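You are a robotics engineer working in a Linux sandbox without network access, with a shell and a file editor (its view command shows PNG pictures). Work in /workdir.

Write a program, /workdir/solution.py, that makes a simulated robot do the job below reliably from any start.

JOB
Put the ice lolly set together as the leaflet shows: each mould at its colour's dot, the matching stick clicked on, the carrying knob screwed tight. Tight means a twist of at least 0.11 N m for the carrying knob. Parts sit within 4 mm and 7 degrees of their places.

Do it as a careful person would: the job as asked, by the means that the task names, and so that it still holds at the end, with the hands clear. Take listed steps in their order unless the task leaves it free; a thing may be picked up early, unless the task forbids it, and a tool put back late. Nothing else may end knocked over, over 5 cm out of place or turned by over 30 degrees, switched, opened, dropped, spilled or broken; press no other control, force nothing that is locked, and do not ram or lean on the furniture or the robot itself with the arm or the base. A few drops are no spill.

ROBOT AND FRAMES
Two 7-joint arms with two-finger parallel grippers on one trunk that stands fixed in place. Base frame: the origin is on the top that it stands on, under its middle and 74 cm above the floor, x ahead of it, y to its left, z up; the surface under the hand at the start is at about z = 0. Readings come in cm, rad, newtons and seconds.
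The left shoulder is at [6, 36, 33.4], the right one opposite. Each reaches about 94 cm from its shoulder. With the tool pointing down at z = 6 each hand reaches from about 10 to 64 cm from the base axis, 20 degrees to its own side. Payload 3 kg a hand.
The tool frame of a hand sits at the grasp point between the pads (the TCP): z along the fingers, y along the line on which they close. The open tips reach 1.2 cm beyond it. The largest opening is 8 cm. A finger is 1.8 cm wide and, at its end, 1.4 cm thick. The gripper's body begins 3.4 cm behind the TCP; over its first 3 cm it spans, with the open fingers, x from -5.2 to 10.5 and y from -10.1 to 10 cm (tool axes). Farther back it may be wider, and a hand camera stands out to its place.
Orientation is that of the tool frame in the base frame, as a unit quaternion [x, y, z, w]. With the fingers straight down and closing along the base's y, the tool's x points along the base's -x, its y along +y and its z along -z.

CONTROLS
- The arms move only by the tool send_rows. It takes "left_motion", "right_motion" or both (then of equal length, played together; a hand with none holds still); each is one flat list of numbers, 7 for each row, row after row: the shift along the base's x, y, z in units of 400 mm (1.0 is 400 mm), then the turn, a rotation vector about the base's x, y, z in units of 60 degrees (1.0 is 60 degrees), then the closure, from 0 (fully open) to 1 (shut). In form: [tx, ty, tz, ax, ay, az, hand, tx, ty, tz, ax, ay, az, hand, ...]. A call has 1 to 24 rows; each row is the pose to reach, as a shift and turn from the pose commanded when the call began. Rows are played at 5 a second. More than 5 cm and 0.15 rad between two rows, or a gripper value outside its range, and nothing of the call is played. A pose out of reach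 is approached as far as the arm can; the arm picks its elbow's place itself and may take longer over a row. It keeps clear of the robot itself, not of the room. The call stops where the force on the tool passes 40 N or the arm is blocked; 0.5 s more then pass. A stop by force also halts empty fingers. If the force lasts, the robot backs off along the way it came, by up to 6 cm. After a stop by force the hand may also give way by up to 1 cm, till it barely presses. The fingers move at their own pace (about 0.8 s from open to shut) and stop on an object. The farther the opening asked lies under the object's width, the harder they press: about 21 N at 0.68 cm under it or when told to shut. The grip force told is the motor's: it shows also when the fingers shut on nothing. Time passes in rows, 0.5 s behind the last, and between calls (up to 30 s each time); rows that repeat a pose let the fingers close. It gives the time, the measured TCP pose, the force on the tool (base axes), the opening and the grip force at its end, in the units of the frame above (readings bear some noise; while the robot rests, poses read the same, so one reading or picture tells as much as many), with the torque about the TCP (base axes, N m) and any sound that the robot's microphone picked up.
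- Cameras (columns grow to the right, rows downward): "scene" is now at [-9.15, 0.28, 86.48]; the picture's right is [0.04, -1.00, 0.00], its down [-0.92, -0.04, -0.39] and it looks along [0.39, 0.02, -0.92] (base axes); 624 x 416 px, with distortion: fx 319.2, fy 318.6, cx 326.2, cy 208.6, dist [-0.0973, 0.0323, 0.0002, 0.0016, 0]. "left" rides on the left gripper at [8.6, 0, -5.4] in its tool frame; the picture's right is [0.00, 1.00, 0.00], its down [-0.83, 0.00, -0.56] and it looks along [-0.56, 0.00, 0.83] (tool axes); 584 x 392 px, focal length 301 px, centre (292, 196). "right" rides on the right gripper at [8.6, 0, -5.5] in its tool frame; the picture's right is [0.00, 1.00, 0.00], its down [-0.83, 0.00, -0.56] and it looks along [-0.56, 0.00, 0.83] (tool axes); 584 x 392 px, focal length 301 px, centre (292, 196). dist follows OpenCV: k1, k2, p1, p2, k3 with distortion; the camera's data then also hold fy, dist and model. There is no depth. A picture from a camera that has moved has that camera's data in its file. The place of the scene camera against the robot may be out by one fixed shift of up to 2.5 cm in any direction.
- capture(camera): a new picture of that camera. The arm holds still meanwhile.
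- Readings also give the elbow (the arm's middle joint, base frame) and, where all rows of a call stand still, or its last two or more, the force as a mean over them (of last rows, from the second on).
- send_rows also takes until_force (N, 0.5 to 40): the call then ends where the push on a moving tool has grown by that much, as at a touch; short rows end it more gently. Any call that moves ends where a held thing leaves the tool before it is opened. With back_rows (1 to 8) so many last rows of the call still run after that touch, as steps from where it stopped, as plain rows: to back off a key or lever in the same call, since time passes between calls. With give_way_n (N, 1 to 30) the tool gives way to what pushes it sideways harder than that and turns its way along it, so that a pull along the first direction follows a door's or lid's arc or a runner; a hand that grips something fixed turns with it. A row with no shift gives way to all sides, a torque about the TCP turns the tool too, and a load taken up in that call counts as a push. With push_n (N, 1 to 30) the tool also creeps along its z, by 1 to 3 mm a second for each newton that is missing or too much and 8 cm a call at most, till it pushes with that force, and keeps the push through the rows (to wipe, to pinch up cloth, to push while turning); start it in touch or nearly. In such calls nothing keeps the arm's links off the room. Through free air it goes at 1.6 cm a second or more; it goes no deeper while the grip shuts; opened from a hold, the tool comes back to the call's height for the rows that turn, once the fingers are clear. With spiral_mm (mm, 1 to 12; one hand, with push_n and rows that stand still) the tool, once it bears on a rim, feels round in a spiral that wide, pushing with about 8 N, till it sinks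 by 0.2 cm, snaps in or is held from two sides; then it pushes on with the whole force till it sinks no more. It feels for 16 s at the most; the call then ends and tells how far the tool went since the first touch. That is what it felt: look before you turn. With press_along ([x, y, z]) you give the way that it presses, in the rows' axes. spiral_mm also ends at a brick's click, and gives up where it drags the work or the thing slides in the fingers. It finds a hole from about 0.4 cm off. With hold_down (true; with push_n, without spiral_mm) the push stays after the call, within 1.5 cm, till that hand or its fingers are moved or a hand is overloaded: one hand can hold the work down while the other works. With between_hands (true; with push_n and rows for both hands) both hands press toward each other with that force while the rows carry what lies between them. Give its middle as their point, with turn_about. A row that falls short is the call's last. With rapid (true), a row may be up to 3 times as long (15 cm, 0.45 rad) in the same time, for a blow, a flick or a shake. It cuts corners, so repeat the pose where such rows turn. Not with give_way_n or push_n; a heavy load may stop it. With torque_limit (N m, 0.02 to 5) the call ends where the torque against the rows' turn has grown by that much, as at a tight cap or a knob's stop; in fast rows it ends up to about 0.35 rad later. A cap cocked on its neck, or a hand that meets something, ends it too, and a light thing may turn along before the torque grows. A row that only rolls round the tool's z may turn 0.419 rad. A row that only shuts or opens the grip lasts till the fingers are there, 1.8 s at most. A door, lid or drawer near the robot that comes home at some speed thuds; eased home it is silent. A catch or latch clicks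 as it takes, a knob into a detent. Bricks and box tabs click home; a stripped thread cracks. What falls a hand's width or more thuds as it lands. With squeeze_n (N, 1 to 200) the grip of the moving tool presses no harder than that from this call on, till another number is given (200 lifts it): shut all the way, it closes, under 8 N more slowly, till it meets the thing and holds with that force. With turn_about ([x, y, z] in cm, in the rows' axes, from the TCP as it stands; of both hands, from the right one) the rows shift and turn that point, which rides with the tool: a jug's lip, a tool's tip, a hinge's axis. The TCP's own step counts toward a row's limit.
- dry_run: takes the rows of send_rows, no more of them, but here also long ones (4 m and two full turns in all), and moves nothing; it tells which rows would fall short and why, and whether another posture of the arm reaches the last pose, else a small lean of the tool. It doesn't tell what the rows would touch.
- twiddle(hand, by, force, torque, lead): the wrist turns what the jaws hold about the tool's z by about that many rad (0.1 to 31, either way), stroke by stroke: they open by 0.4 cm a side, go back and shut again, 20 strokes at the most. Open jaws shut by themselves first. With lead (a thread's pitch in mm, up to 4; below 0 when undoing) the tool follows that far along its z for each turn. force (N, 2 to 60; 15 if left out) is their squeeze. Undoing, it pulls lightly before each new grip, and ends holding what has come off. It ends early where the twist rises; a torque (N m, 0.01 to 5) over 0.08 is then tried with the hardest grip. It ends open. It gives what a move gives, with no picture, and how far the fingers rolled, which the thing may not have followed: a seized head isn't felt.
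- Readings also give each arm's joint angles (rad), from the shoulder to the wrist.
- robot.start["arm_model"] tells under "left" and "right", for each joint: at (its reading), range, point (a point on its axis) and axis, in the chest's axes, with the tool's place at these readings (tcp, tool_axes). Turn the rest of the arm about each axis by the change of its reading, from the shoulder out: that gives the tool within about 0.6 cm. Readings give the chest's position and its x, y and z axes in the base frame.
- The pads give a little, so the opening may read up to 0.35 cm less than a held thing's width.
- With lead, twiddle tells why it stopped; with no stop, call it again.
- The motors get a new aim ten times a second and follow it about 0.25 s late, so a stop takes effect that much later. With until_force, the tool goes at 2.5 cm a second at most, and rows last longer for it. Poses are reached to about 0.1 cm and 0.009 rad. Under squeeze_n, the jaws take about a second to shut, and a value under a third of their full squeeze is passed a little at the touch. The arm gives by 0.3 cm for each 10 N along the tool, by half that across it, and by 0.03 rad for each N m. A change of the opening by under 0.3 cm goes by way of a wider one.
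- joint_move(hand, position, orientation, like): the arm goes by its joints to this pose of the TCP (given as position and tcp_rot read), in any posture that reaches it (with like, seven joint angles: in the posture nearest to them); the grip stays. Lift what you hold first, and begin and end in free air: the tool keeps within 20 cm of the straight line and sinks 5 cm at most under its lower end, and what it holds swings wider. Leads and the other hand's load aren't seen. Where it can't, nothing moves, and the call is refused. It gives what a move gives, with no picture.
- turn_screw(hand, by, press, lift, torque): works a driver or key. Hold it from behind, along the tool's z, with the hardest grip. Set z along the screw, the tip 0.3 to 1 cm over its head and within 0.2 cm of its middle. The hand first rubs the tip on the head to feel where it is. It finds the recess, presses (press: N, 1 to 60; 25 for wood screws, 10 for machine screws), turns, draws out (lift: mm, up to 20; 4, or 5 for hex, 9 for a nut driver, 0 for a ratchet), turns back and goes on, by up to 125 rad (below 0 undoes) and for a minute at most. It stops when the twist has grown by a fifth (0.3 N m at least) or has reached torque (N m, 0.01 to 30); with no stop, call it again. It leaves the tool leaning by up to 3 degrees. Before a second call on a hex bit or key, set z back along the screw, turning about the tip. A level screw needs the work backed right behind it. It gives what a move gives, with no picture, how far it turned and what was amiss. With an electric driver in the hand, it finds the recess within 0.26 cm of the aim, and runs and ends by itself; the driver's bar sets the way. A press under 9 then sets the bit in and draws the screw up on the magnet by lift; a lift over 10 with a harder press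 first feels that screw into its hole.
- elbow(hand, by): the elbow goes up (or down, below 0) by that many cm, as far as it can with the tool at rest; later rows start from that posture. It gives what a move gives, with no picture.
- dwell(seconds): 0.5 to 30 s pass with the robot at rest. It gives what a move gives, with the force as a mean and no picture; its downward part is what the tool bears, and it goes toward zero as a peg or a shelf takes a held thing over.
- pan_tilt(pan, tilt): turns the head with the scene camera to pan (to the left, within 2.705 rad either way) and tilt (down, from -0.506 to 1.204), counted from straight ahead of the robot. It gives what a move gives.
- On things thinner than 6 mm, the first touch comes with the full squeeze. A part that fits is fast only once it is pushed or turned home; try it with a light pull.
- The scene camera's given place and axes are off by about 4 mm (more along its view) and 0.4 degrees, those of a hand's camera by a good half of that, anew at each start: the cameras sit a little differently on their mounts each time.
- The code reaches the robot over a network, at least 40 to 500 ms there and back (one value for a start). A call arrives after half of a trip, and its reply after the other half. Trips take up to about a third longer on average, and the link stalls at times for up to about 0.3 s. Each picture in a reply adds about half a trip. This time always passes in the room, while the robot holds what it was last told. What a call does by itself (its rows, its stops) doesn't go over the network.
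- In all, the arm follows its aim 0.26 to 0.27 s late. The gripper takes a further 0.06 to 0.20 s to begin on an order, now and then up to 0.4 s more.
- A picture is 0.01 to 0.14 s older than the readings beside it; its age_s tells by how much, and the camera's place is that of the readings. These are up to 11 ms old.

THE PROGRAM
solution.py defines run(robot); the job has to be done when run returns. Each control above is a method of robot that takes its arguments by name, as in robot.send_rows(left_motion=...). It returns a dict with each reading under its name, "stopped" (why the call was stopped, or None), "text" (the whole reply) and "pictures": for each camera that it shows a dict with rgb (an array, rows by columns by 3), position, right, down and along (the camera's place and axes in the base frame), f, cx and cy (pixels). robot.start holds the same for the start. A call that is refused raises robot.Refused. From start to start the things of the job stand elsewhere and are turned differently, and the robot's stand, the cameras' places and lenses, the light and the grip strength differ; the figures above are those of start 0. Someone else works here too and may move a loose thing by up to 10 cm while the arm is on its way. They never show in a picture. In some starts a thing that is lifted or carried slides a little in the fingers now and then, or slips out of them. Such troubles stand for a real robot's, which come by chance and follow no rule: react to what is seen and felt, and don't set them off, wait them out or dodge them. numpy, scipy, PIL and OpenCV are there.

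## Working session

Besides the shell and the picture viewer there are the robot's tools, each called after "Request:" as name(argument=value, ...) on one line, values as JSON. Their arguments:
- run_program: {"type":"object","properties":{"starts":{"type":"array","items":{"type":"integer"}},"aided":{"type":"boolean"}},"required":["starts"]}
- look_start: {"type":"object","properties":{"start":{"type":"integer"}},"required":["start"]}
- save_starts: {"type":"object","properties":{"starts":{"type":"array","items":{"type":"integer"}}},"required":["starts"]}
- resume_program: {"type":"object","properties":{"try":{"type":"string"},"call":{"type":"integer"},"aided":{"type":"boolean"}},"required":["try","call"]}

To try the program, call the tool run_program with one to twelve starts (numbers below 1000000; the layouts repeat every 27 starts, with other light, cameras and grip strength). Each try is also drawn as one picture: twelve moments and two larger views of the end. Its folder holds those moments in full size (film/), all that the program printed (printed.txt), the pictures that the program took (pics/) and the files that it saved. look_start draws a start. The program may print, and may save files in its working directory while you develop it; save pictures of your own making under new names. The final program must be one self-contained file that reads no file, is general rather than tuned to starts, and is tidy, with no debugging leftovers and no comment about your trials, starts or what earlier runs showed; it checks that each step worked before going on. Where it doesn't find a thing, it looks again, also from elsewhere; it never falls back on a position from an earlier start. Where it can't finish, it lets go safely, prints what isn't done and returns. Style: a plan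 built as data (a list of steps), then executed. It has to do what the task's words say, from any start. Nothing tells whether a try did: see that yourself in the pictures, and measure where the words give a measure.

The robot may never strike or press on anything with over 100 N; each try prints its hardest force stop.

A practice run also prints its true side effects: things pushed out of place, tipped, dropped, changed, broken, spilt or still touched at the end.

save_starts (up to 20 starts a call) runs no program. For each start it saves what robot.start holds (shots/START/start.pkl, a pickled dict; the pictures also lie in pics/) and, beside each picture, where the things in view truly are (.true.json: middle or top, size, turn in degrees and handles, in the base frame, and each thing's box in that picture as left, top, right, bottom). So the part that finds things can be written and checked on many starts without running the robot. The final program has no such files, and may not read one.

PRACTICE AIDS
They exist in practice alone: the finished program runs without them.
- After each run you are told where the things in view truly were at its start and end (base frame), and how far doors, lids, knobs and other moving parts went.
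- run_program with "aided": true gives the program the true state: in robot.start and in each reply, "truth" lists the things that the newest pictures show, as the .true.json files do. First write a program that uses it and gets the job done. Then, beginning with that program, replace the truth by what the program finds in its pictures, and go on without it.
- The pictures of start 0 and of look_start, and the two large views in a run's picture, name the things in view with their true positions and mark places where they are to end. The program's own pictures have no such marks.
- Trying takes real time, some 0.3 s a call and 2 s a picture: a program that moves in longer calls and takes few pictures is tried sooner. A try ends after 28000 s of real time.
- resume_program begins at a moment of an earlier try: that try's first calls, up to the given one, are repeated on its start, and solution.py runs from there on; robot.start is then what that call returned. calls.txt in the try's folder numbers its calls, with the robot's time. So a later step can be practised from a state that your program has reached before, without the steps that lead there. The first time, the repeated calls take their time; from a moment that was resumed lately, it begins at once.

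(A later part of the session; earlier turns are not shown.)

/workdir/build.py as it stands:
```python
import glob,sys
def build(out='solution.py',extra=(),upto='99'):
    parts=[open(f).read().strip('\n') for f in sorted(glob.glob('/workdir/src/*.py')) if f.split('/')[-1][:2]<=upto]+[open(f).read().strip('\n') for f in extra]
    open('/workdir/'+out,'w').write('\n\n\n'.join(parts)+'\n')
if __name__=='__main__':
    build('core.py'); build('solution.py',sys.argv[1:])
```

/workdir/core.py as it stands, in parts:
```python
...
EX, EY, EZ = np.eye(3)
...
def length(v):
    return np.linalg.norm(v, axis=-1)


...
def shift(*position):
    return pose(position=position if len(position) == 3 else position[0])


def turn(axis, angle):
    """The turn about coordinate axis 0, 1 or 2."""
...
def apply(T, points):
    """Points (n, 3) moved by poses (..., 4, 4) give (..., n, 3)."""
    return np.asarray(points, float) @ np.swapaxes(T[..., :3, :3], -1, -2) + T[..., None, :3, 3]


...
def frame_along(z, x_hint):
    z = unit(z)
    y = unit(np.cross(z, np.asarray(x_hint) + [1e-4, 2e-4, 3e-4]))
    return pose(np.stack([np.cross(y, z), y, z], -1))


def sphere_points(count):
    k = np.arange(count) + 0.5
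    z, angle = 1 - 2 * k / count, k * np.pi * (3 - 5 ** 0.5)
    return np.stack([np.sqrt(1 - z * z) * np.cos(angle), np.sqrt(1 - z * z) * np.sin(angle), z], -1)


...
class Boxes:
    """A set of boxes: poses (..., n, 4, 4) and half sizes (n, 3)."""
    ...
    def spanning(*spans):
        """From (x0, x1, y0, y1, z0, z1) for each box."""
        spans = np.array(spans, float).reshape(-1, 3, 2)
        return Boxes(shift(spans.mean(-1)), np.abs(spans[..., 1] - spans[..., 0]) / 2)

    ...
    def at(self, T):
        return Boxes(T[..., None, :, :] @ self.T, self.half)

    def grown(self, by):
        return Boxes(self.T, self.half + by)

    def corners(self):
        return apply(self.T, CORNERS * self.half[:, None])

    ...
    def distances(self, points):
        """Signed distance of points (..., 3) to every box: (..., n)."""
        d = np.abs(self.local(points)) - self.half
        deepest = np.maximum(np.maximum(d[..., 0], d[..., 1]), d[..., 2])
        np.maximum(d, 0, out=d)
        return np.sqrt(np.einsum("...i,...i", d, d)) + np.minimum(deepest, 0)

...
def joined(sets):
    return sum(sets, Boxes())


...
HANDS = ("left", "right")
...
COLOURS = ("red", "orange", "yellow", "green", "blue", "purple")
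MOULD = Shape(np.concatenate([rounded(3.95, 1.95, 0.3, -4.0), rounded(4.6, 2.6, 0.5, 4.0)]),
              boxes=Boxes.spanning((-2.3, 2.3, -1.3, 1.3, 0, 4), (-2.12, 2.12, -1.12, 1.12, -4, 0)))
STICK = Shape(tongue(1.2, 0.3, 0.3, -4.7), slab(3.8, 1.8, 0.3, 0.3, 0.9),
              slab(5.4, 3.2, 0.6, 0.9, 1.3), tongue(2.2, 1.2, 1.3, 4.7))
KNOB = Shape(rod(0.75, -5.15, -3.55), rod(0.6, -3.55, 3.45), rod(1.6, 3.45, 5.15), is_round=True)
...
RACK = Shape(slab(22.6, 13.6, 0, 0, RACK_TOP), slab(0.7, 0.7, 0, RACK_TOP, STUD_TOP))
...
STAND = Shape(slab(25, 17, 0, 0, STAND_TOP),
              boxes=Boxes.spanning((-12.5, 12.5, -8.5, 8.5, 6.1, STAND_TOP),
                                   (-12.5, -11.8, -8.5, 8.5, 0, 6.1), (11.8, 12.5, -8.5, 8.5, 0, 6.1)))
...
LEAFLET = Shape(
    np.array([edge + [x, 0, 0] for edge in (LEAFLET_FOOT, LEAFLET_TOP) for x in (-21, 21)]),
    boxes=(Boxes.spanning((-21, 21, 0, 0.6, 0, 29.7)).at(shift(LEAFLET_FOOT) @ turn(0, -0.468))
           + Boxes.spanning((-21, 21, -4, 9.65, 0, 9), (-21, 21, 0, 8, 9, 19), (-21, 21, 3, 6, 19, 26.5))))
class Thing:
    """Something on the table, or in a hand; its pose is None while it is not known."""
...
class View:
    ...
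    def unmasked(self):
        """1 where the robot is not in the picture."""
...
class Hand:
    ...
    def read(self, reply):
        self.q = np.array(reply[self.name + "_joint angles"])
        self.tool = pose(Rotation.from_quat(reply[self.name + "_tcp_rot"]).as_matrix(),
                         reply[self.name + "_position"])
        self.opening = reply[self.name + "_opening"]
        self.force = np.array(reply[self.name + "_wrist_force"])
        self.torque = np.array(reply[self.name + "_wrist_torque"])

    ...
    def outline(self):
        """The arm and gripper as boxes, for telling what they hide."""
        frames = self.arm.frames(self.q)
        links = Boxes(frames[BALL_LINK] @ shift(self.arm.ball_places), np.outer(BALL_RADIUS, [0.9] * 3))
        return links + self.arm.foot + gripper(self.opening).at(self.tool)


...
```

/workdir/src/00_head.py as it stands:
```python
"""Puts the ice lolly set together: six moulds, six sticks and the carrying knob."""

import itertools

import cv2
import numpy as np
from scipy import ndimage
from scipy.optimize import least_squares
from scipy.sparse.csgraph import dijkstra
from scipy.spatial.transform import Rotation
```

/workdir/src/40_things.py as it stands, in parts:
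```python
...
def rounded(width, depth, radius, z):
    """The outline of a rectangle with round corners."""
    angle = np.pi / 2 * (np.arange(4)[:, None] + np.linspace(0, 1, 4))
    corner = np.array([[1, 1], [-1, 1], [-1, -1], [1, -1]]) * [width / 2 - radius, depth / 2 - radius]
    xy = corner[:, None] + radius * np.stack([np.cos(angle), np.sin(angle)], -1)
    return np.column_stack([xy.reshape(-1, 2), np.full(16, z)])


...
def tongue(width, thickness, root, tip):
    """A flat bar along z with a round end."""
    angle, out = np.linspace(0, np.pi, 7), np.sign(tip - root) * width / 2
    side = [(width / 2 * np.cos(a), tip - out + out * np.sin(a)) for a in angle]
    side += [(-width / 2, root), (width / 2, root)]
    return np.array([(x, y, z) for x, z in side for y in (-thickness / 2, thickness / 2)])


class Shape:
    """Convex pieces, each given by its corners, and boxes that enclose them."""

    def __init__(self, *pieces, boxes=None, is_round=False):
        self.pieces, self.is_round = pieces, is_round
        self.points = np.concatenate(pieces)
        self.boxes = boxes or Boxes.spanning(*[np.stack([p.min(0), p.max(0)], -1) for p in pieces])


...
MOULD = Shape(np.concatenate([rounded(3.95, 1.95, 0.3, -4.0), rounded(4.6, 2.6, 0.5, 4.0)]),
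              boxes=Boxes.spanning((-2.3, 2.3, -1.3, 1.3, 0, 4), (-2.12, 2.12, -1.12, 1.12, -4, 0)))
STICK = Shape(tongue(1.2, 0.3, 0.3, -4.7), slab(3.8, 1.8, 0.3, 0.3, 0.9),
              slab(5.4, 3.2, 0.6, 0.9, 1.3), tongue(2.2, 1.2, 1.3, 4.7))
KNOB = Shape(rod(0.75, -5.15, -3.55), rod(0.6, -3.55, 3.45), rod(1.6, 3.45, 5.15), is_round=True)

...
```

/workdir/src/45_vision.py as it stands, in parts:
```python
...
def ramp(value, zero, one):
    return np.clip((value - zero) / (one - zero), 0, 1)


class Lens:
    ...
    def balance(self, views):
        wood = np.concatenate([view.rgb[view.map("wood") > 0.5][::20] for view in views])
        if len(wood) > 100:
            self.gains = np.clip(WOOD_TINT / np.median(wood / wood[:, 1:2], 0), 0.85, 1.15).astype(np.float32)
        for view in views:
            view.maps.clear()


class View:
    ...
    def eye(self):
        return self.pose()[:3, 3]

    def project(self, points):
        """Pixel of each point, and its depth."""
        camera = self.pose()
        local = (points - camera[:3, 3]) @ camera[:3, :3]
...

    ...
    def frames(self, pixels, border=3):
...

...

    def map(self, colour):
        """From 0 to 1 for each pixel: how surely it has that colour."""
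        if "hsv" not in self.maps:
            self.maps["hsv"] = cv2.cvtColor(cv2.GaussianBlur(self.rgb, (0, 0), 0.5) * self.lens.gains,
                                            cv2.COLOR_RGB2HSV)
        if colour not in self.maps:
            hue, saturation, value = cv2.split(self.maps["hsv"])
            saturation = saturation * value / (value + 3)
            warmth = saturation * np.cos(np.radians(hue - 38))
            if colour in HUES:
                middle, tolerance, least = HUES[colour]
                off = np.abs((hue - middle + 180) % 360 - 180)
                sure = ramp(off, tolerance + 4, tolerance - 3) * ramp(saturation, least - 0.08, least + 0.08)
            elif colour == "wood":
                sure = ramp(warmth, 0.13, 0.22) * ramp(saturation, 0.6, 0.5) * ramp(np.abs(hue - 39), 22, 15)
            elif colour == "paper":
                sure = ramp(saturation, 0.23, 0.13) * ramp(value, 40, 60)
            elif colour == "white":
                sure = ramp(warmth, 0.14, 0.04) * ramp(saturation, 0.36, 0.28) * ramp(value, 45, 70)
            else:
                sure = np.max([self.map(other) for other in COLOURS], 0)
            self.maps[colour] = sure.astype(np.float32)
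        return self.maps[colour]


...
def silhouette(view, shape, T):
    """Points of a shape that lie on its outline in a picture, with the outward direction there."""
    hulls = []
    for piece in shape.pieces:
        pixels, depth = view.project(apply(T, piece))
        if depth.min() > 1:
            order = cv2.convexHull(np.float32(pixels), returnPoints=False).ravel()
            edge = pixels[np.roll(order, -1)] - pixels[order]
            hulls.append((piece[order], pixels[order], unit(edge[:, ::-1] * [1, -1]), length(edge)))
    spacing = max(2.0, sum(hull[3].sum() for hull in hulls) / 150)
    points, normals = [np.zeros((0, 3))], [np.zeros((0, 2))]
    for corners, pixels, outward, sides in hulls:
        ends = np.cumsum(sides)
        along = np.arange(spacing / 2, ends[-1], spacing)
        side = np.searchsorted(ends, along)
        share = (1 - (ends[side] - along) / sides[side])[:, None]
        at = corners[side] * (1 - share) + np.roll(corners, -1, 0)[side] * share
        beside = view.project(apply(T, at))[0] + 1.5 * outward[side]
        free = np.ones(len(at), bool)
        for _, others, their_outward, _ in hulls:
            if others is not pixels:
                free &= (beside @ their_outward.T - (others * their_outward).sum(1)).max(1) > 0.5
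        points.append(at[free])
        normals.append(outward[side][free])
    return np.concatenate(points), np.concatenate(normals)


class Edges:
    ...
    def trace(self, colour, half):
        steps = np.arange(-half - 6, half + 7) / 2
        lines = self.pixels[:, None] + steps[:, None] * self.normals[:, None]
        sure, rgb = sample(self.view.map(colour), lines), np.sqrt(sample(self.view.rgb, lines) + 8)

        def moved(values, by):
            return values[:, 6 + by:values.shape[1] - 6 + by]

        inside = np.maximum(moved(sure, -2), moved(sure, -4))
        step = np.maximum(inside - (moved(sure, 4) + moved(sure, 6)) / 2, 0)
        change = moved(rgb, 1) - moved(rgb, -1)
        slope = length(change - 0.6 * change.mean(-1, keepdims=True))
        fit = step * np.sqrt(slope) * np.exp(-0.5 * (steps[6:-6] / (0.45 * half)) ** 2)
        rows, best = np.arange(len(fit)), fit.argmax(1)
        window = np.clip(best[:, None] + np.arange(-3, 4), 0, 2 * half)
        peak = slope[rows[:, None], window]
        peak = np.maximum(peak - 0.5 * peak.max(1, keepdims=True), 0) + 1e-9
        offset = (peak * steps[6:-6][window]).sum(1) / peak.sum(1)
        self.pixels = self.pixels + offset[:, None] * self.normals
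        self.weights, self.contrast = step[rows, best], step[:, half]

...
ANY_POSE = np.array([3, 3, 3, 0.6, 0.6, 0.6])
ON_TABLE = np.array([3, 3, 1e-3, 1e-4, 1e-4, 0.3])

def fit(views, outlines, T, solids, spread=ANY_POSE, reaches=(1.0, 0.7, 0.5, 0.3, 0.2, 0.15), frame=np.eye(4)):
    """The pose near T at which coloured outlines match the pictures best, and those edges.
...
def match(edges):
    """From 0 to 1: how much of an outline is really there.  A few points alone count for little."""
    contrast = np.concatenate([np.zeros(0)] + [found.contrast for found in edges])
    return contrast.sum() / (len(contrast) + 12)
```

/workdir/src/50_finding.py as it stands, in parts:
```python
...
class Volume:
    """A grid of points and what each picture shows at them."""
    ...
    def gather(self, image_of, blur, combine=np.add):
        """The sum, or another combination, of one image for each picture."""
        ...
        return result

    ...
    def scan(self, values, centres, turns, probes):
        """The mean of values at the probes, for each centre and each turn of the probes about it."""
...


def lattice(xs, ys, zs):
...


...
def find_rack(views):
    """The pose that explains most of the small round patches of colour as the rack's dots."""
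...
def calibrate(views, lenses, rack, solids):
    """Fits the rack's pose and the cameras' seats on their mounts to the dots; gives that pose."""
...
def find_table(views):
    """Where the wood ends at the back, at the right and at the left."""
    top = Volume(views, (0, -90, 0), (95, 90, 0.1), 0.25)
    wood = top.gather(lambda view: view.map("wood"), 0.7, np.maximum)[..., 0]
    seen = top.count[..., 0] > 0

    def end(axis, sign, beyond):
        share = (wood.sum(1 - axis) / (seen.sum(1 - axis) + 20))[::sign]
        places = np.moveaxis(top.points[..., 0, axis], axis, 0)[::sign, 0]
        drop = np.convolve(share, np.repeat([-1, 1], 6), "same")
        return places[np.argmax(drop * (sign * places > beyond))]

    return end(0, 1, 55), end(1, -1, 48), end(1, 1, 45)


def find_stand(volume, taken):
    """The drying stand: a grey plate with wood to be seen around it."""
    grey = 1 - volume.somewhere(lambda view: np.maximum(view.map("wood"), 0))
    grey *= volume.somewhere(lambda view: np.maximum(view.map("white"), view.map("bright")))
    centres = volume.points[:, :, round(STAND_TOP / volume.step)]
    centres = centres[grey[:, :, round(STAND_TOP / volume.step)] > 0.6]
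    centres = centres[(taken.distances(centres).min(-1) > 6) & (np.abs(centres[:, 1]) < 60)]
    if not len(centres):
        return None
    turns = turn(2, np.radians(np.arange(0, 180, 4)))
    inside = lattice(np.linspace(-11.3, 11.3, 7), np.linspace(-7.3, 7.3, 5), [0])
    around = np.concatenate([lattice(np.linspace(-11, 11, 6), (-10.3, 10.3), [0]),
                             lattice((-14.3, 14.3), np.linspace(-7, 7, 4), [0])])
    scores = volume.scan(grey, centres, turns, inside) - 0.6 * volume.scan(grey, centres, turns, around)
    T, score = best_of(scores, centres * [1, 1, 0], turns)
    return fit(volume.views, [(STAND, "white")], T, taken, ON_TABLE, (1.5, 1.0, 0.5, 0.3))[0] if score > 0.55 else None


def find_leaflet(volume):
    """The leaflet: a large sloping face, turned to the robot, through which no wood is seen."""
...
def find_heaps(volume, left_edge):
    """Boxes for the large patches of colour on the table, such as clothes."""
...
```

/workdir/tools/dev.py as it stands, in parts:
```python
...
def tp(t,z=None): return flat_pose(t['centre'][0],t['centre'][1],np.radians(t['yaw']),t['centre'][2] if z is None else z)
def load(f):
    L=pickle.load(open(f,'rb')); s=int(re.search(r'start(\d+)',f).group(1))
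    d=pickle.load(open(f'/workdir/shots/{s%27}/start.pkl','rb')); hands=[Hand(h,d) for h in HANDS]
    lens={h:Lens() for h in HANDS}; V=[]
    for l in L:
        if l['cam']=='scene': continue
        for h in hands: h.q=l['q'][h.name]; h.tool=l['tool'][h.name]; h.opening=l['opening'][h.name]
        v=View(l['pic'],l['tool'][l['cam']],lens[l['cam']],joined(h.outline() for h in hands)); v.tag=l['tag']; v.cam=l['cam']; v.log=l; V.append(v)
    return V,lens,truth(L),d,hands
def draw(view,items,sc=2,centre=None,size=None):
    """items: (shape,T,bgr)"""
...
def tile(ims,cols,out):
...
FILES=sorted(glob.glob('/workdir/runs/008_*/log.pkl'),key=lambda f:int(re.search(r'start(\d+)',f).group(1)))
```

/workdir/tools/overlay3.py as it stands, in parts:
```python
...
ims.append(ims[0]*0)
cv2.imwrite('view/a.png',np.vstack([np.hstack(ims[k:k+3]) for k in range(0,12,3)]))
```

```bash
cd /workdir; python - <<'E'
s=open('src/45_vision.py').read()
s=s.replace("np.median(wood / wood[:, 1:2], 0)","np.median((wood + 1) / (wood[:, 1:2] + 1), 0)")
s=s.replace('''        """From 0 to 1 for each pixel: how surely it has that colour."""''','''        """From 0 to 1 for each pixel: how surely it has that colour ("any" is any of the six)."""''')
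s=s.replace("len(contrast) + 12","len(contrast) + 25")
open('src/45_vision.py','w').write(s)
s=open('src/50_finding.py').read()
s=s.replace('view.map("bright")','view.map("any")').replace('lambda view: np.maximum(view.map("wood"), 0)','lambda view: view.map("wood")')
s+='''

def spread_out(points, count):
    chosen = [points[0]]
    distance = np.full(len(points), np.inf)
    for _ in range(count - 1):
        distance = np.minimum(distance, length(points - chosen[-1]))
        chosen.append(points[distance.argmax()])
    return np.array(chosen)


@functools.cache
def probes(shape):
    """Points within a shape, and points a little outside it."""
    points = lattice(*[np.arange(-reach, reach + 0.01, 0.15) for reach in (3.9, 3.0, 6.3)])
    distance = shape.boxes.distances(points).min(-1)
    return spread_out(points[distance < -0.12], 36), spread_out(points[np.abs(distance - 0.9) < 0.1], 44)


def presence(volume, colour):
    """The share of the pictures that show the colour at each point, not counting those where another part is in front."""
    hits = volume.gather(lambda view: view.map(colour), 0.7)
    hidden = volume.gather(lambda view: np.maximum(view.map("any") - view.map(colour), 0), 0.7)
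    return (hits + 0.1) / (volume.count - 0.7 * hidden + 0.4)


def sightings(volume, colour, allowed, most=4):
    """The places where the pictures agree best on a colour."""
    agreed = presence(volume, colour) ** 3 * allowed * (volume.count > 1)
    strength = ndimage.gaussian_filter(agreed, 1.2 / volume.step, mode="constant")
    places = []
    while len(places) < most and strength.max() > 0.008:
        places.append(volume.points.reshape(-1, 3)[strength.argmax()])
        strength[length((volume.points - places[-1]) * [1, 1, 0.5]) < 5.5] = 0
    return places


def lowest(shape, T):
    return apply(T, shape.points)[..., 2].min(-1)


def unlike(shape, A, B):
    """How far the points of a shape lie apart in two poses, whichever way round it is."""
    points = shape.boxes.corners().reshape(-1, 3) * ([0, 0, 1] if shape.is_round else 1)
    return np.minimum(*[length(apply(A, points * [s, s, 1]) - apply(B, points)).max(-1) for s in (1, -1)])


def guesses(volume, values, shape, centres, turns, most):
    """The most promising poses of a shape, all different."""
    inside, outside = probes(shape)
    scores = volume.scan(values, centres, turns, inside) - 0.7 * volume.scan(values, centres, turns, outside)
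    scores[centres[:, 2:] + lowest(shape, turns) < -0.6] = -1
    centre, which = np.unravel_index(np.argsort(-scores, None)[:400], scores.shape)
    poses, chosen = shift(centres[centre]) @ turns[which], []
    while len(poses) and len(chosen) < most:
        chosen.append(poses[0])
        poses = poses[unlike(shape, poses, poses[0]) > 2.2]
    return chosen


def fit_part(views, part, T, solids, **options):
    """A part's pose near T, and how well it matches."""
    T, edges = fit(views, [(part.shape, part.colour)], T, solids.near(T[:3, 3], 40), **options)
    return T, match(edges) - 0.3 * max(0, -0.3 - lowest(part.shape, T))


def find_part(views, part, places, solids, good=0.62):
    """The best pose of a part near one of the places, and how well it matches.  Upright is tried first."""
    rolls = turn(2, np.arange(1 if part.shape.is_round else 6) * np.pi / 6)
    upright = turn(2, np.arange(1 if part.shape.is_round else 12) * np.pi / 12)
    anyhow = (frame_along(sphere_points(130), EX)[:, None] @ rolls).reshape(-1, 4, 4)
    steps, near, best = np.arange(-3, 3.1, 1), [], (None, 0.0)
    for place in places:
        seeing = sorted((view for view in views if view.frames(view.project(place)[0], -10)),
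                        key=lambda view: length(view.eye() - place))[:5]
        volume = Volume(seeing, np.array([*place[:2] - 9.5, -2]), np.array([*place[:2] + 9.5, 16]), 0.4,
                        solids.near(place, 14))
        near.append((place * [1, 1, 0], seeing, volume, presence(volume, part.colour) ** 1.5))
    for turns, offsets, most in ((upright, lattice(steps * 0.7, steps * 0.7, np.arange(4, 8.1, 0.6)), 2),
                                 (anyhow, lattice(steps, steps, np.arange(1.3, 6.5, 1.0)), 7)):
        found = []
        for place, seeing, volume, values in near:
            for T in guesses(volume, values, part.shape, place + offsets, turns, most):
                found.append(fit_part(seeing, part, T, solids, reaches=(1.2, 0.8, 0.5)) + (seeing,))
        for T, _, seeing in sorted(found, key=lambda one: -one[1])[:3]:
            best = max(best, fit_part(seeing, part, T, solids, reaches=(0.8, 0.5, 0.3, 0.2, 0.15)),
                       key=lambda one: one[1])
        if best[1] > good:
            break
    return best
'''
open('src/50_finding.py','w').write(s)
s=open('src/00_head.py').read()
s=s.replace("import itertools","import functools\nimport itertools")
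open('src/00_head.py','w').write(s)
E
cat > tools/testfind.py <<'E'
from dev import *
from multiprocessing import Pool
cv2.setNumThreads(1)
def one(f):
    V,lens,Tr,d,hands=load(f); S=[v for v in V if v.tag=='survey']; t=time.time(); A=[v for v in V if v.tag in('survey','rack')]
    if 'all' in sys.argv: A=V
    for h in HANDS: lens[h].balance([v for v in S if v.cam==h])
    R=find_rack(S); R=calibrate([v for v in V if v.tag in('survey','rack')],list(lens.values()),R,Boxes())
    tab=find_table(S); vol=Volume(S,(-5,-80,0),(85,80,20),1.0)
    lf=find_leaflet(vol); st=find_stand(vol,RACK.boxes.at(R)+LEAFLET.boxes.at(lf)+hands[0].arm.foot+hands[1].arm.foot); hp=find_heaps(vol,tab[2])
    solids=RACK.boxes.at(R)+LEAFLET.boxes.at(lf)+STAND.boxes.at(st)+hp
    vol=Volume(A,(-2,tab[1],0.5),(tab[0],tab[2]-1,13),1.0,solids)
    allowed=(solids+hp.grown(1.5)).distances(vol.points).min(-1)>0.3
    parts=[Thing(c+' lolly '+n,s,c) for c in COLOURS for n,s in (('mould',MOULD),('stick',STICK))]+[Thing('carrying knob',KNOB,'white')]
    out=[]; res={}
    for p in parts:
        al=allowed if p.colour!='white' else allowed&((solids+joined(h.outline() for h in hands)[:0]+hands[0].arm.foot+hands[1].arm.foot+Boxes.spanning((-12,7,-5,5,0,20))).distances(vol.points).min(-1)>2)
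        pl=sightings(vol,p.colour,al); T,q=find_part(A,p,pl,solids); tr=Tr[p.name]; res[p.name]=(T,q)
        if T is None: out.append(f'{p.name} NONE'); continue
        e=T[:3,3]-tr['centre']; tilt=np.degrees(np.arccos(T[2,2])); yaw=(np.degrees(np.arctan2(T[1,0],T[0,0]))-tr['yaw']+90)%180-90
        bad=length(e)>.25 or abs(tilt-tr['tilt'])>4 or q<.55 or (tr['tilt']<5 and p.shape is not KNOB and abs(yaw)>3)
        res[p.name]+=(e,tilt-tr['tilt'],yaw)
        if bad: out.append(f"\n    {p.name} q{q:.2f} e{e.round(2)} tilt {tilt:.0f}/{tr['tilt']} yaw {yaw:.0f} near {min(length(x-tr['centre']) for x in pl):.1f}")
    pickle.dump(dict(res=res,rack=R,leaf=lf,stand=st,heaps=hp,table=tab,off={h:(lens[h].offset,lens[h].gains) for h in HANDS}),open(f[:-7]+'found.pkl','wb'))
    return f[18:26]+' t%.0f '%(time.time()-t)+''.join(out)
if __name__=='__main__':
    fs=[f for f in FILES if not any(a.isdigit() for a in sys.argv) or re.search(r'start(\d+)',f).group(1) in sys.argv]
    for o in Pool(2).imap(one,fs): print(o,flush=True)
E
python build.py; ./py tools/testfind.py
```

```text
start0/l t64 
    red lolly mould q0.53 e[ 0.15  0.09 -0.18] tilt 4/0 yaw -3 near 3.0
    orange lolly mould q0.56 e[ 20.81 -85.57  -0.31] tilt 14/0 yaw -65 near 2.0
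    yellow lolly mould q0.70 e[ 0.05  0.36 -0.11] tilt 5/0 yaw -1 near 2.0
    yellow lolly stick q0.62 e[ 0.07  0.11 -0.18] tilt 6/0 yaw 1 near 2.9
    green lolly mould q0.59 e[ 0.12  0.36 -0.21] tilt 7/0 yaw -1 near 2.0
    blue lolly mould q0.69 e[ 0.01  0.26 -0.1 ] tilt 6/0 yaw -0 near 1.8
    purple lolly mould q0.54 e[-26.01 -58.78   0.23] tilt 155/0 yaw -70 near 3.0
    carrying knob q0.23 e[ 14.3  -66.09  -1.52] tilt 58/0 yaw -62 near 30.1
start1/l t46 
    red lolly mould q0.57 e[-0.11 -0.27 -0.18] tilt 7/0 yaw -1 near 2.0
    orange lolly mould q0.66 e[ 0.11  0.08 -0.37] tilt 1/0 yaw -2 near 2.1
    yellow lolly mould q0.63 e[-0.1  -0.19 -0.35] tilt 4/0 yaw -1 near 1.0
    green lolly mould q0.65 e[-12.49 -41.96   0.41] tilt 33/0 yaw -3 near 2.1
    blue lolly mould q0.68 e[-0.06  0.06 -0.16] tilt 1/0 yaw -4 near 1.1
    purple lolly mould q0.68 e[-12.08 -57.61   0.47] tilt 33/0 yaw -4 near 3.0
    carrying knob q0.33 e[ -2.09 -31.73  -0.52] tilt 102/0 yaw 39 near 21.9
start2/l t43 
    red lolly mould q0.65 e[  4.68 -62.3    0.46] tilt 34/0 yaw -4 near 2.1
    red lolly stick q0.74 e[0.05 0.1  0.02] tilt 4/0 yaw 1 near 2.6
    orange lolly mould q0.63 e[ 0.16  0.4  -0.43] tilt 6/0 yaw -5 near 2.1
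    yellow lolly mould q0.65 e[0.16 0.43 1.27] tilt 8/0 yaw -4 near 1.1
    yellow lolly stick q0.61 e[-0.02  0.16  0.13] tilt 4/0 yaw 1 near 2.6
    green lolly mould q0.63 e[-10.91 -34.15   1.03] tilt 35/0 yaw 40 near 2.5
    blue lolly mould q0.65 e[  4.54 -55.15  -0.35] tilt 20/0 yaw -2 near 2.1
    purple lolly mould q0.53 e[-0.04 -0.03 -0.08] tilt 1/0 yaw -1 near 3.0
    carrying knob q0.22 e[  5.74 -48.98   1.98] tilt 54/83 yaw -26 near 24.0
start6/l t50 
    red lolly mould q0.43 e[ 0.29 -0.03 -0.3 ] tilt 5/0 yaw 0 near 2.1
    red lolly stick q0.44 e[-10.86  59.45   5.96] tilt 150/76 yaw 10 near 1.9
    orange lolly mould q0.53 e[ 0.14 -0.06 -0.79] tilt 1/0 yaw -1 near 0.8
    yellow lolly mould q0.68 e[-0.19  0.22 -0.52] tilt 4/0 yaw -0 near 1.2
    green lolly mould q0.73 e[-11.07 -39.84   0.07] tilt 35/0 yaw -5 near 2.0
    blue lolly mould q0.53 e[-0.01 -0.34 -0.31] tilt 6/0 yaw -1 near 2.5
    purple lolly mould q0.58 e[ 0.04  0.43 -0.24] tilt 8/0 yaw 2 near 3.0
    carrying knob q0.17 e[ 24.1  -93.33  -4.24] tilt 87/0 yaw 30 near 33.2
start9/l t38 
    red lolly mould q0.54 e[ 0.35  0.38 -0.21] tilt 8/0 yaw -2 near 2.1
    orange lolly mould q0.68 e[ 0.11  0.15 -0.24] tilt 1/0 yaw -2 near 2.0
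    yellow lolly mould q0.68 e[-0.07  0.07 -0.25] tilt 0/0 yaw -2 near 1.1
    blue lolly mould q0.62 e[ 0.16  0.05 -0.26] tilt 2/0 yaw -3 near 2.2
    purple lolly mould q0.63 e[ -9.07 -56.75   0.19] tilt 30/0 yaw 5 near 3.0
    carrying knob q0.29 e[  9.41 -39.34  -0.6 ] tilt 89/0 yaw 17 near 31.8
start11/ t48 
    red lolly mould q0.55 e[-0.12 -0.22 -0.04] tilt 7/0 yaw -4 near 2.1
    orange lolly mould q0.59 e[ 20.09 -84.01  -0.41] tilt 21/0 yaw -66 near 1.1
    yellow lolly mould q0.65 e[-0.1  -0.17  0.03] tilt 2/0 yaw -6 near 1.1
    green lolly mould q0.52 e[-0.08  0.57 -0.33] tilt 9/0 yaw 3 near 2.0
    blue lolly mould q0.61 e[-0.09 -0.21 -0.26] tilt 5/0 yaw -5 near 2.0
    purple lolly mould q0.66 e[ -5.02 -52.65   0.28] tilt 40/0 yaw -1 near 3.0
    carrying knob q0.24 e[ 18.26 -58.84  -0.69] tilt 49/0 yaw -63 near 22.9
start14/ t46 
    red lolly mould q0.63 e[  4.08 -59.92   0.13] tilt 35/0 yaw 4 near 2.1
    yellow lolly mould q0.64 e[-0.01  0.17 -0.24] tilt 1/0 yaw 0 near 2.1
    green lolly mould q0.62 e[-0.03  0.25 -0.21] tilt 2/0 yaw -1 near 2.0
    blue lolly mould q0.64 e[-0.05 -0.25 -0.07] tilt 4/0 yaw 1 near 2.5
    purple lolly mould q0.52 e[-0.08  0.74 -0.26] tilt 12/0 yaw -0 near 3.0
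    carrying knob q0.26 e[ 13.2  -56.95   0.26] tilt 61/0 yaw 11 near 34.1
start15/ t44 
    red lolly mould q0.66 e[  8.08 -69.03   0.28] tilt 30/0 yaw 11 near 3.0
    orange lolly mould q0.61 e[ 19.83 -84.62  -0.11] tilt 19/0 yaw -51 near 2.1
    yellow lolly mould q0.67 e[ 0.02 -0.07 -0.33] tilt 0/0 yaw -3 near 1.2
    yellow lolly stick q0.52 e[ 0.1   0.03 -0.05] tilt 3/0 yaw 3 near 2.6
    green lolly mould q0.65 e[ -6.18 -29.29   0.69] tilt 39/0 yaw 61 near 1.5
    blue lolly mould q0.58 e[-0.13  0.1  -0.31] tilt 2/0 yaw -3 near 3.0
    purple lolly mould q0.64 e[ -3.69 -58.69   0.49] tilt 43/0 yaw 6 near 3.0
    carrying knob q0.19 e[  6.69 -31.69  -0.99] tilt 94/0 yaw -28 near 29.0
start17/ t59 
    red lolly mould q0.53 e[ 0.17  0.33 -0.23] tilt 9/0 yaw -3 near 2.1
    orange lolly mould q0.53 e[ 0.03 -0.03 -0.4 ] tilt 2/0 yaw 2 near 1.6
    yellow lolly mould q0.67 e[-0.09  0.13 -0.32] tilt 1/0 yaw -1 near 1.2
    green lolly mould q0.70 e[-11.72 -43.08   0.53] tilt 35/0 yaw -0 near 2.0
    blue lolly mould q0.53 e[ 0.01 -0.18 -0.26] tilt 3/0 yaw -2 near 3.1
    purple lolly mould q0.66 e[-11.5  -58.81   0.67] tilt 37/0 yaw 1 near 3.0
    carrying knob q0.21 e[ 24.5  -82.81   0.88] tilt 138/0 yaw 54 near 26.5
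start19/ t55 
    red lolly mould q0.65 e[  9.26 -63.73   0.29] tilt 41/0 yaw 1 near 3.0
    red lolly stick q0.77 e[-0.03 -0.01 -0.15] tilt 4/0 yaw 0 near 2.6
    orange lolly mould q0.60 e[-0.    0.04 -0.29] tilt 0/0 yaw -2 near 3.0
    orange lolly stick q0.43 e[12.39 70.93  3.9 ] tilt 25/106 yaw -65 near 31.1
    yellow lolly mould q0.70 e[ 0.03 -0.18  1.42] tilt 5/0 yaw -4 near 2.1
    green lolly mould q0.64 e[ 0.19  0.31 -0.22] tilt 4/0 yaw 2 near 1.6
    carrying knob q0.18 e[ 16.22 -30.71  -0.86] tilt 92/0 yaw 73 near 31.0
start23/ t58 
    red lolly mould q0.71 e[  3.33 -63.6   -0.1 ] tilt 22/0 yaw -1 near 2.1
    red lolly stick q0.86 e[-0.06  0.09 -0.08] tilt 5/0 yaw 1 near 2.7
    orange lolly mould q0.78 e[-0.12  0.22 -0.27] tilt 2/0 yaw 4 near 0.6
    yellow lolly stick q0.52 e[ 0.04  0.03 -0.17] tilt 2/0 yaw 2 near 2.7
    green lolly mould q0.58 e[ 0.16 -0.1   1.19] tilt 8/0 yaw 0 near 2.1
    blue lolly mould q0.57 e[  3.16 -48.91  -0.56] tilt 37/0 yaw -24 near 2.1
    purple lolly mould q0.52 e[-0.07 -0.23 -0.21] tilt 4/0 yaw 0 near 3.0
    carrying knob q0.16 e[  0.05 -20.75   3.61] tilt 34/0 yaw 0 near 23.0
start24/ t57 
    red lolly mould q0.49 e[-0.17  0.08 -0.23] tilt 3/0 yaw -2 near 3.0
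    orange lolly mould q0.71 e[-0.05  0.18 -0.21] tilt 4/0 yaw -4 near 1.6
    yellow lolly mould q0.67 e[ 0.08  0.01 -0.07] tilt 2/0 yaw 4 near 2.0
    green lolly mould q0.63 e[-11.24 -46.92   0.76] tilt 36/0 yaw 5 near 3.0
    blue lolly mould q0.56 e[-0.26 -0.06 -0.26] tilt 5/0 yaw -1 near 3.0
    purple lolly mould q0.63 e[-10.05 -59.37   1.16] tilt 42/0 yaw -1 near 2.1
    carrying knob q0.31 e[ 17.99 -28.1   -2.15] tilt 83/0 yaw -39 near 36.4
```

```bash
cd /workdir; cat > /tmp/t.py <<'E'
from dev import *
V,lens,Tr,d,hands=load(FILES[0]); F=pickle.load(open(FILES[0][:-7]+'found.pkl','rb'))
for h in HANDS: lens[h].offset,lens[h].gains=F['off'][h]
ims=[]
for n,sh,c in (('red lolly mould',MOULD,'red'),('purple lolly mould',MOULD,'purple'),('carrying knob',KNOB,'white')):
    T=tp(Tr[n]); vs=[v for v in V if v.frames(v.project(T[:3,3])[0],10)][:4]
    vs+=vs[:4-len(vs)]
    for v in vs:
        ims.append(draw(v,[(sh,T,(255,255,0))],2.5,T[:3,3],240))
        keep=v.rgb; m=v.map(c)*v.unmasked()+.2*(1-v.unmasked()); v.rgb=np.repeat(m[...,None]*255,3,2); ims.append(draw(v,[(sh,T,(0,0,255))],2.5,T[:3,3],240)); v.rgb=keep
tile(ims,8,'view/a.png')
E
./py /tmp/t.py
```

```text
(no output)
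```

View /workdir/view/a.png

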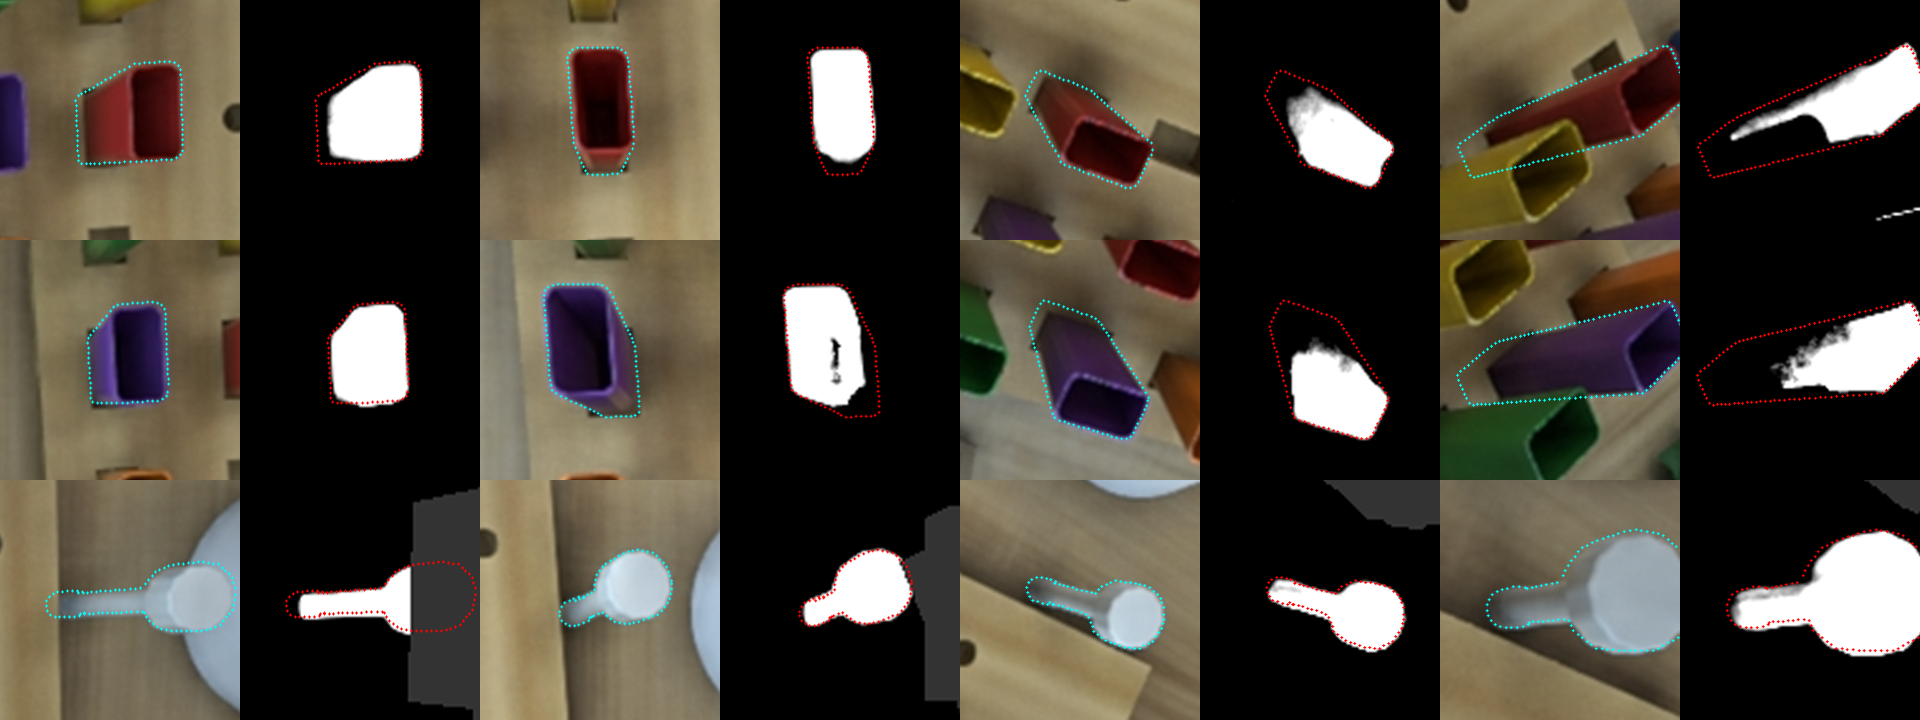

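```bash
cd /workdir; python - <<'E'
s=open('src/45_vision.py').read()
s=s.replace('''        inside = np.maximum(moved(sure, -2), moved(sure, -4))
''','''        inside = np.max([moved(sure, -2), moved(sure, -4), 0.8 * moved(sure, -6)], 0)
''')
s=s.replace("fit = step * np.sqrt(slope) *","fit = np.sqrt(step) * slope *")
s=s.replace('''    def map(self, colour):''','''    def specks(self, colour):
        """Like map, without the patches that are too large for a part."""
        if (colour, "specks") not in self.maps:
            sure = self.map(colour)
            size = int(6.5 * self.focus / max(self.eye()[2] - 9, 12) / 4) | 1
            large = cv2.morphologyEx(cv2.resize(sure, None, fx=0.25, fy=0.25, interpolation=cv2.INTER_AREA),
                                     cv2.MORPH_OPEN, cv2.getStructuringElement(cv2.MORPH_ELLIPSE, (size, size)))
            large = cv2.resize(cv2.dilate(large, np.ones((3, 3))), sure.shape[::-1])
            self.maps[colour, "specks"] = sure * ramp(large, 0.6, 0.2)
        return self.maps[colour, "specks"]

    def map(self, colour):''')
s=s.replace('ON_TABLE = np.array','UPRIGHT = np.array([3, 3, 1, 0.004, 0.004, 0.6])\nON_TABLE = np.array')
open('src/45_vision.py','w').write(s)
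s=open('src/50_finding.py').read()
s=s.replace("hits = volume.gather(lambda view: view.map(colour), 0.7)","hits = volume.gather(lambda view: view.specks(colour), 0.7)")
i=s.index('def fit_part(')
s=s[:i]+'''def fit_part(views, part, T, solids, **options):
    """A part's pose near T, and how well it matches.  A pose within another thing matches less."""
    solids = solids.near(T[:3, 3], 40)
    upright = T[2, 2] > 0.9995
    shape = MOULD_MOUTH if upright and part.shape is MOULD else part.shape
    options.setdefault("spread", UPRIGHT if upright else ANY_POSE)
    T, edges = fit(views, [(shape, part.colour)], T, solids, **options)
    points = apply(T, probes(part.shape)[0])
    if upright:
        points = points[points[:, 2] > T[2, 3] + 1.2]
    within = (solids.distances(points).min(-1, initial=9) < -0.15).mean()
    return T, match(edges) - within - 0.3 * max(0, -0.3 - lowest(part.shape, T))


def find_part(views, part, places, solids, upright):
    """The best pose of a part near one of the places, upright or lying anyhow, and how well it matches."""
    steps, count = np.arange(-3, 3.1), 1 if part.shape.is_round else 6
    if upright:
        turns, most = turn(2, np.arange(2 * count) * np.pi / (2 * count)), 1
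        offsets = lattice(steps * 0.7, steps * 0.7, part.shape.heights)
    else:
        turns = frame_along(sphere_points(130), EX)[:, None] @ turn(2, np.arange(count) * np.pi / count)
        turns, most = turns.reshape(-1, 4, 4), 8
        offsets = lattice(steps, steps, np.arange(1.3, 6.5) + max(0, min(place[2] for place in places) - 7))
    found = []
    for place in places:
        seeing = sorted((view for view in views if view.frames(view.project(place)[0], -10)),
                        key=lambda view: length(view.eye() - place))[:6]
        volume = Volume(seeing, (*place[:2] - 9, -1), (*place[:2] + 9, 17), 0.45, solids.near(place, 12))
        values = presence(volume, part.colour) ** 1.5
        for T in guesses(volume, values, part.shape, place * [1, 1, 0] + offsets, turns, most):
            found.append(fit_part(seeing, part, T, solids, reaches=(1.2, 0.8, 0.5)) + (seeing,))
    return max([fit_part(seeing, part, T, solids, reaches=(0.8, 0.5, 0.3, 0.2, 0.15))
                for T, _, seeing in sorted(found, key=lambda one: -one[1])[:1 if upright else 3]],
               key=lambda one: one[1])
'''
open('src/50_finding.py','w').write(s)
s=open('src/40_things.py').read()
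s=s.replace('''    """Convex pieces, each given by its corners, and boxes that enclose them."""

    def __init__(self, *pieces, boxes=None, is_round=False):
        self.pieces, self.is_round = pieces, is_round''','''    """Convex pieces, each given by its corners, and boxes that enclose them.

    The heights are those of its middle where it stands upright: on the table or in a holder.
    """

    def __init__(self, *pieces, boxes=None, heights=(), is_round=False):
        self.pieces, self.heights, self.is_round = pieces, heights, is_round''')
s=s.replace("(-2.12, 2.12, -1.12, 1.12, -4, 0)))","(-2.12, 2.12, -1.12, 1.12, -4, 0)),\n              heights=(4.0, 4.5, 6.2))\nMOULD_MOUTH = Shape(np.concatenate([rounded(4.28, 2.28, 0.4, 0.0), rounded(4.6, 2.6, 0.5, 4.0)]), open_below=0.5)")
s=s.replace("tongue(2.2, 1.2, 1.3, 4.7))","tongue(2.2, 1.2, 1.3, 4.7), heights=(4.7, 5.9, 7.6))").replace("5.15), is_round=True)","5.15),\n             heights=(5.15, 5.65, 7.35), is_round=True)")
s=s.replace("heights=(), is_round=False):\n        self.pieces, self.heights, self.is_round = pieces, heights, is_round","heights=(), is_round=False, open_below=-99):\n        self.pieces, self.heights, self.is_round, self.open_below = pieces, heights, is_round, open_below")
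s=s.replace("or in a holder.\n","or in a holder.\n    Under open_below the shape has no outline.\n")
open('src/40_things.py','w').write(s)
s=open('src/45_vision.py').read()
s=s.replace("free = np.ones(len(at), bool)","free = at[:, 2] > shape.open_below")
open('src/45_vision.py','w').write(s)
s=open('tools/testfind.py').read()
i=s.index("    for p in parts:"); j=s.index("        if T is None")
s=s[:i]+'''    fixed=solids; solids=solids+hands[0].arm.foot+hands[1].arm.foot+Boxes.spanning((-12,7,-5,5,0,20)); allowed=solids.distances(vol.points).min(-1)>0.3; Q={}; PL={}
    for up,good in ((True,.6),(False,.5)):
      for p in parts:
        if p.pose is not None: continue
        others=joined(o.solids() for o in parts if o is not p); same=joined(o.solids() for o in parts if o is not p and o.colour==p.colour)
        pl=sightings(vol,p.colour,allowed&(same.distances(vol.points).min(-1,initial=9)>1.5)); PL[p]=pl
        T,q=find_part(A,p,pl,fixed+others,up) if pl else (None,0)
        if q>good or not up: p.pose=T
        Q[p]=Q.get(p,())+(q,)
    for p in parts:
        T=p.pose; q=Q[p][-1]; tr=Tr[p.name]; pl=PL[p]; res[p.name]=(T,q)
'''+s[j:]
s=s.replace("q{q:.2f}","q{np.round(Q[p],2)}").replace("q<.55","q<.6")
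open('tools/testfind.py','w').write(s)
E
python build.py; ./py tools/testfind.py
```

```text
start0/l t40 
    red lolly mould q[0.81] e[-0.02  0.15 -0.2 ] tilt 0/0 yaw -2 near 3.0
    orange lolly mould q[0.75] e[ 0.    0.12 -0.37] tilt 0/0 yaw -3 near 2.0
    yellow lolly mould q[0.82] e[ 0.02  0.22 -0.21] tilt 0/0 yaw -1 near 2.0
start1/l t35 
    orange lolly mould q[0.76] e[ 0.06  0.09 -0.41] tilt 0/0 yaw -2 near 2.1
    yellow lolly mould q[0.82] e[ 0.   -0.03 -0.39] tilt 0/0 yaw 0 near 1.0
    green lolly mould q[0.84] e[ 0.09 -0.05 -0.3 ] tilt 0/0 yaw 3 near 2.1
    purple lolly mould q[0.84] e[ 0.07  0.   -0.34] tilt 0/0 yaw 1 near 3.0
start2/l t34 
    orange lolly mould q[0.8] e[ 0.    0.03 -0.41] tilt 0/0 yaw -5 near 2.1
    orange lolly stick q[0.71] e[ 0.16 -0.32  0.23] tilt 0/11 yaw -0 near 1.0
    green lolly mould q[0.8] e[ 0.06  0.07 -0.25] tilt 0/0 yaw -2 near 2.5
    carrying knob q[0.22 0.27] e[  1.56 -46.05   1.22] tilt 64/83 yaw -60 near 43.4
start6/l t45 
    red lolly mould q[0.71] e[-0.02 -0.1  -0.33] tilt 0/0 yaw 0 near 2.1
    red lolly stick q[0.15 0.54] e[0.02 0.04 0.04] tilt 75/76 yaw 3 near 1.9
    orange lolly mould q[0.58 0.57] e[ 0.12 -0.01 -0.84] tilt 1/0 yaw 0 near 0.8
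    yellow lolly mould q[0.76] e[-0.01  0.06 -0.57] tilt 0/0 yaw -0 near 1.2
    green lolly mould q[0.83] e[ 0.03  0.16 -0.21] tilt 0/0 yaw -1 near 2.0
    blue lolly mould q[0.71] e[-0.03  0.03 -0.39] tilt 0/0 yaw -0 near 2.5
    carrying knob q[0.19 0.38] e[  5.73 -63.     1.83] tilt 79/0 yaw -51 near 52.4
start9/l t41 
    orange lolly mould q[0.78] e[ 0.08  0.14 -0.3 ] tilt 0/0 yaw -2 near 2.0
    yellow lolly mould q[0.85] e[-0.08  0.09 -0.32] tilt 0/0 yaw -1 near 1.1
    green lolly mould q[0.87] e[ 0.08  0.01 -0.29] tilt 0/0 yaw 1 near 1.5
    blue lolly mould q[0.83] e[-0.01  0.05 -0.29] tilt 0/0 yaw -0 near 2.2
    carrying knob q[0.25 0.29] e[ 22.98 -58.27  -3.16] tilt 63/0 yaw 17 near 55.8
start11/ t46 
    orange lolly mould q[0.79] e[ 0.06  0.1  -0.43] tilt 0/0 yaw -2 near 1.1
    yellow lolly mould q[0.81] e[ 0.02 -0.04 -0.1 ] tilt 0/0 yaw -5 near 1.1
    blue lolly mould q[0.85] e[ 0.04  0.05 -0.35] tilt 0/0 yaw -3 near 2.0
    purple lolly mould q[0.84] e[ 0.08  0.07 -0.3 ] tilt 0/0 yaw -0 near 3.0
    carrying knob q[0.31 0.27] e[ 32.92 -34.12  -1.22] tilt 85/0 yaw -51 near 36.7
start14/ t33 
    orange lolly mould q[0.79] e[ 0.01  0.1  -0.34] tilt 0/0 yaw 1 near 1.0
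    yellow lolly mould q[0.8] e[-0.05  0.18 -0.26] tilt 0/0 yaw 0 near 2.1
    green lolly stick q[0.74] e[ 0.11  0.08 -0.  ] tilt 1/7 yaw 1 near 1.9
start15/ t42 
    red lolly mould q[0.8] e[ 0.05  0.09 -0.31] tilt 0/0 yaw -1 near 3.0
    orange lolly mould q[0.75] e[ 0.13  0.15 -0.47] tilt 0/0 yaw -2 near 2.1
    yellow lolly mould q[0.83] e[-0.   -0.05 -0.37] tilt 0/0 yaw -2 near 1.2
    yellow lolly stick q[0.59 0.5 ] e[ 0.16  0.08 -0.11] tilt 3/0 yaw 4 near 2.6
    green lolly mould q[0.81] e[ 0.2   0.07 -0.35] tilt 0/0 yaw -1 near 1.5
    blue lolly mould q[0.84] e[-0.01  0.08 -0.34] tilt 0/0 yaw -3 near 3.0
    carrying knob q[0.12 0.25] e[  9.09 -72.64   1.48] tilt 80/0 yaw 2 near 57.1
start17/ t37 
    red lolly mould q[0.79] e[-0.1   0.01 -0.3 ] tilt 0/0 yaw -0 near 2.1
    orange lolly mould q[0.74] e[-0.04  0.07 -0.44] tilt 0/0 yaw 2 near 1.6
    yellow lolly mould q[0.81] e[-0.08  0.17 -0.36] tilt 0/0 yaw -1 near 1.2
    blue lolly mould q[0.8] e[-0.1   0.01 -0.37] tilt 0/0 yaw -4 near 3.1
start19/ t43 
    red lolly mould q[0.79] e[ 0.07  0.04 -0.05] tilt 0/0 yaw -4 near 3.0
    orange lolly mould q[0.76] e[-0.02  0.04 -0.3 ] tilt 0/0 yaw -2 near 3.0
    green lolly mould q[0.86] e[ 0.14  0.09 -0.2 ] tilt 0/0 yaw 2 near 1.6
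    carrying knob q[0.17 0.35] e[ 23.31 -50.49  -3.86] tilt 71/0 yaw -88 near 36.6
start23/ t34 
    red lolly mould q[0.83] e[-0.07  0.04 -0.24] tilt 0/0 yaw -0 near 2.1
    orange lolly mould q[0.78] e[-0.04  0.1  -0.33] tilt 0/0 yaw 2 near 0.6
    yellow lolly mould q[0.79] e[-0.02  0.13 -0.25] tilt 0/0 yaw 0 near 1.2
    yellow lolly stick q[0.6] e[ 0.02  0.   -0.1 ] tilt 0/0 yaw 3 near 2.7
    green lolly mould q[0.64] e[-0.03  0.11 -0.69] tilt 0/0 yaw 5 near 2.1
    green lolly stick q[-0.36  0.34] e[0.79 0.17 0.45] tilt 123/111 yaw -6 near 0.8
start24/ t40 
    orange lolly mould q[0.75] e[-0.08  0.05 -0.42] tilt 0/0 yaw 1 near 1.6
    yellow lolly mould q[0.81] e[ 0.06 -0.08 -0.11] tilt 0/0 yaw 3 near 2.0
    green lolly mould q[0.77] e[ 0.02 -0.11 -0.3 ] tilt 0/0 yaw 2 near 3.0
    blue lolly mould q[0.8] e[-0.04  0.07 -0.31] tilt 0/0 yaw -2 near 3.0
    purple lolly mould q[0.85] e[-0.    0.02 -0.3 ] tilt 0/0 yaw 1 near 2.1
    carrying knob q[0.19 0.26] e[ 11.59 -66.43   0.07] tilt 58/0 yaw -42 near 43.6
```

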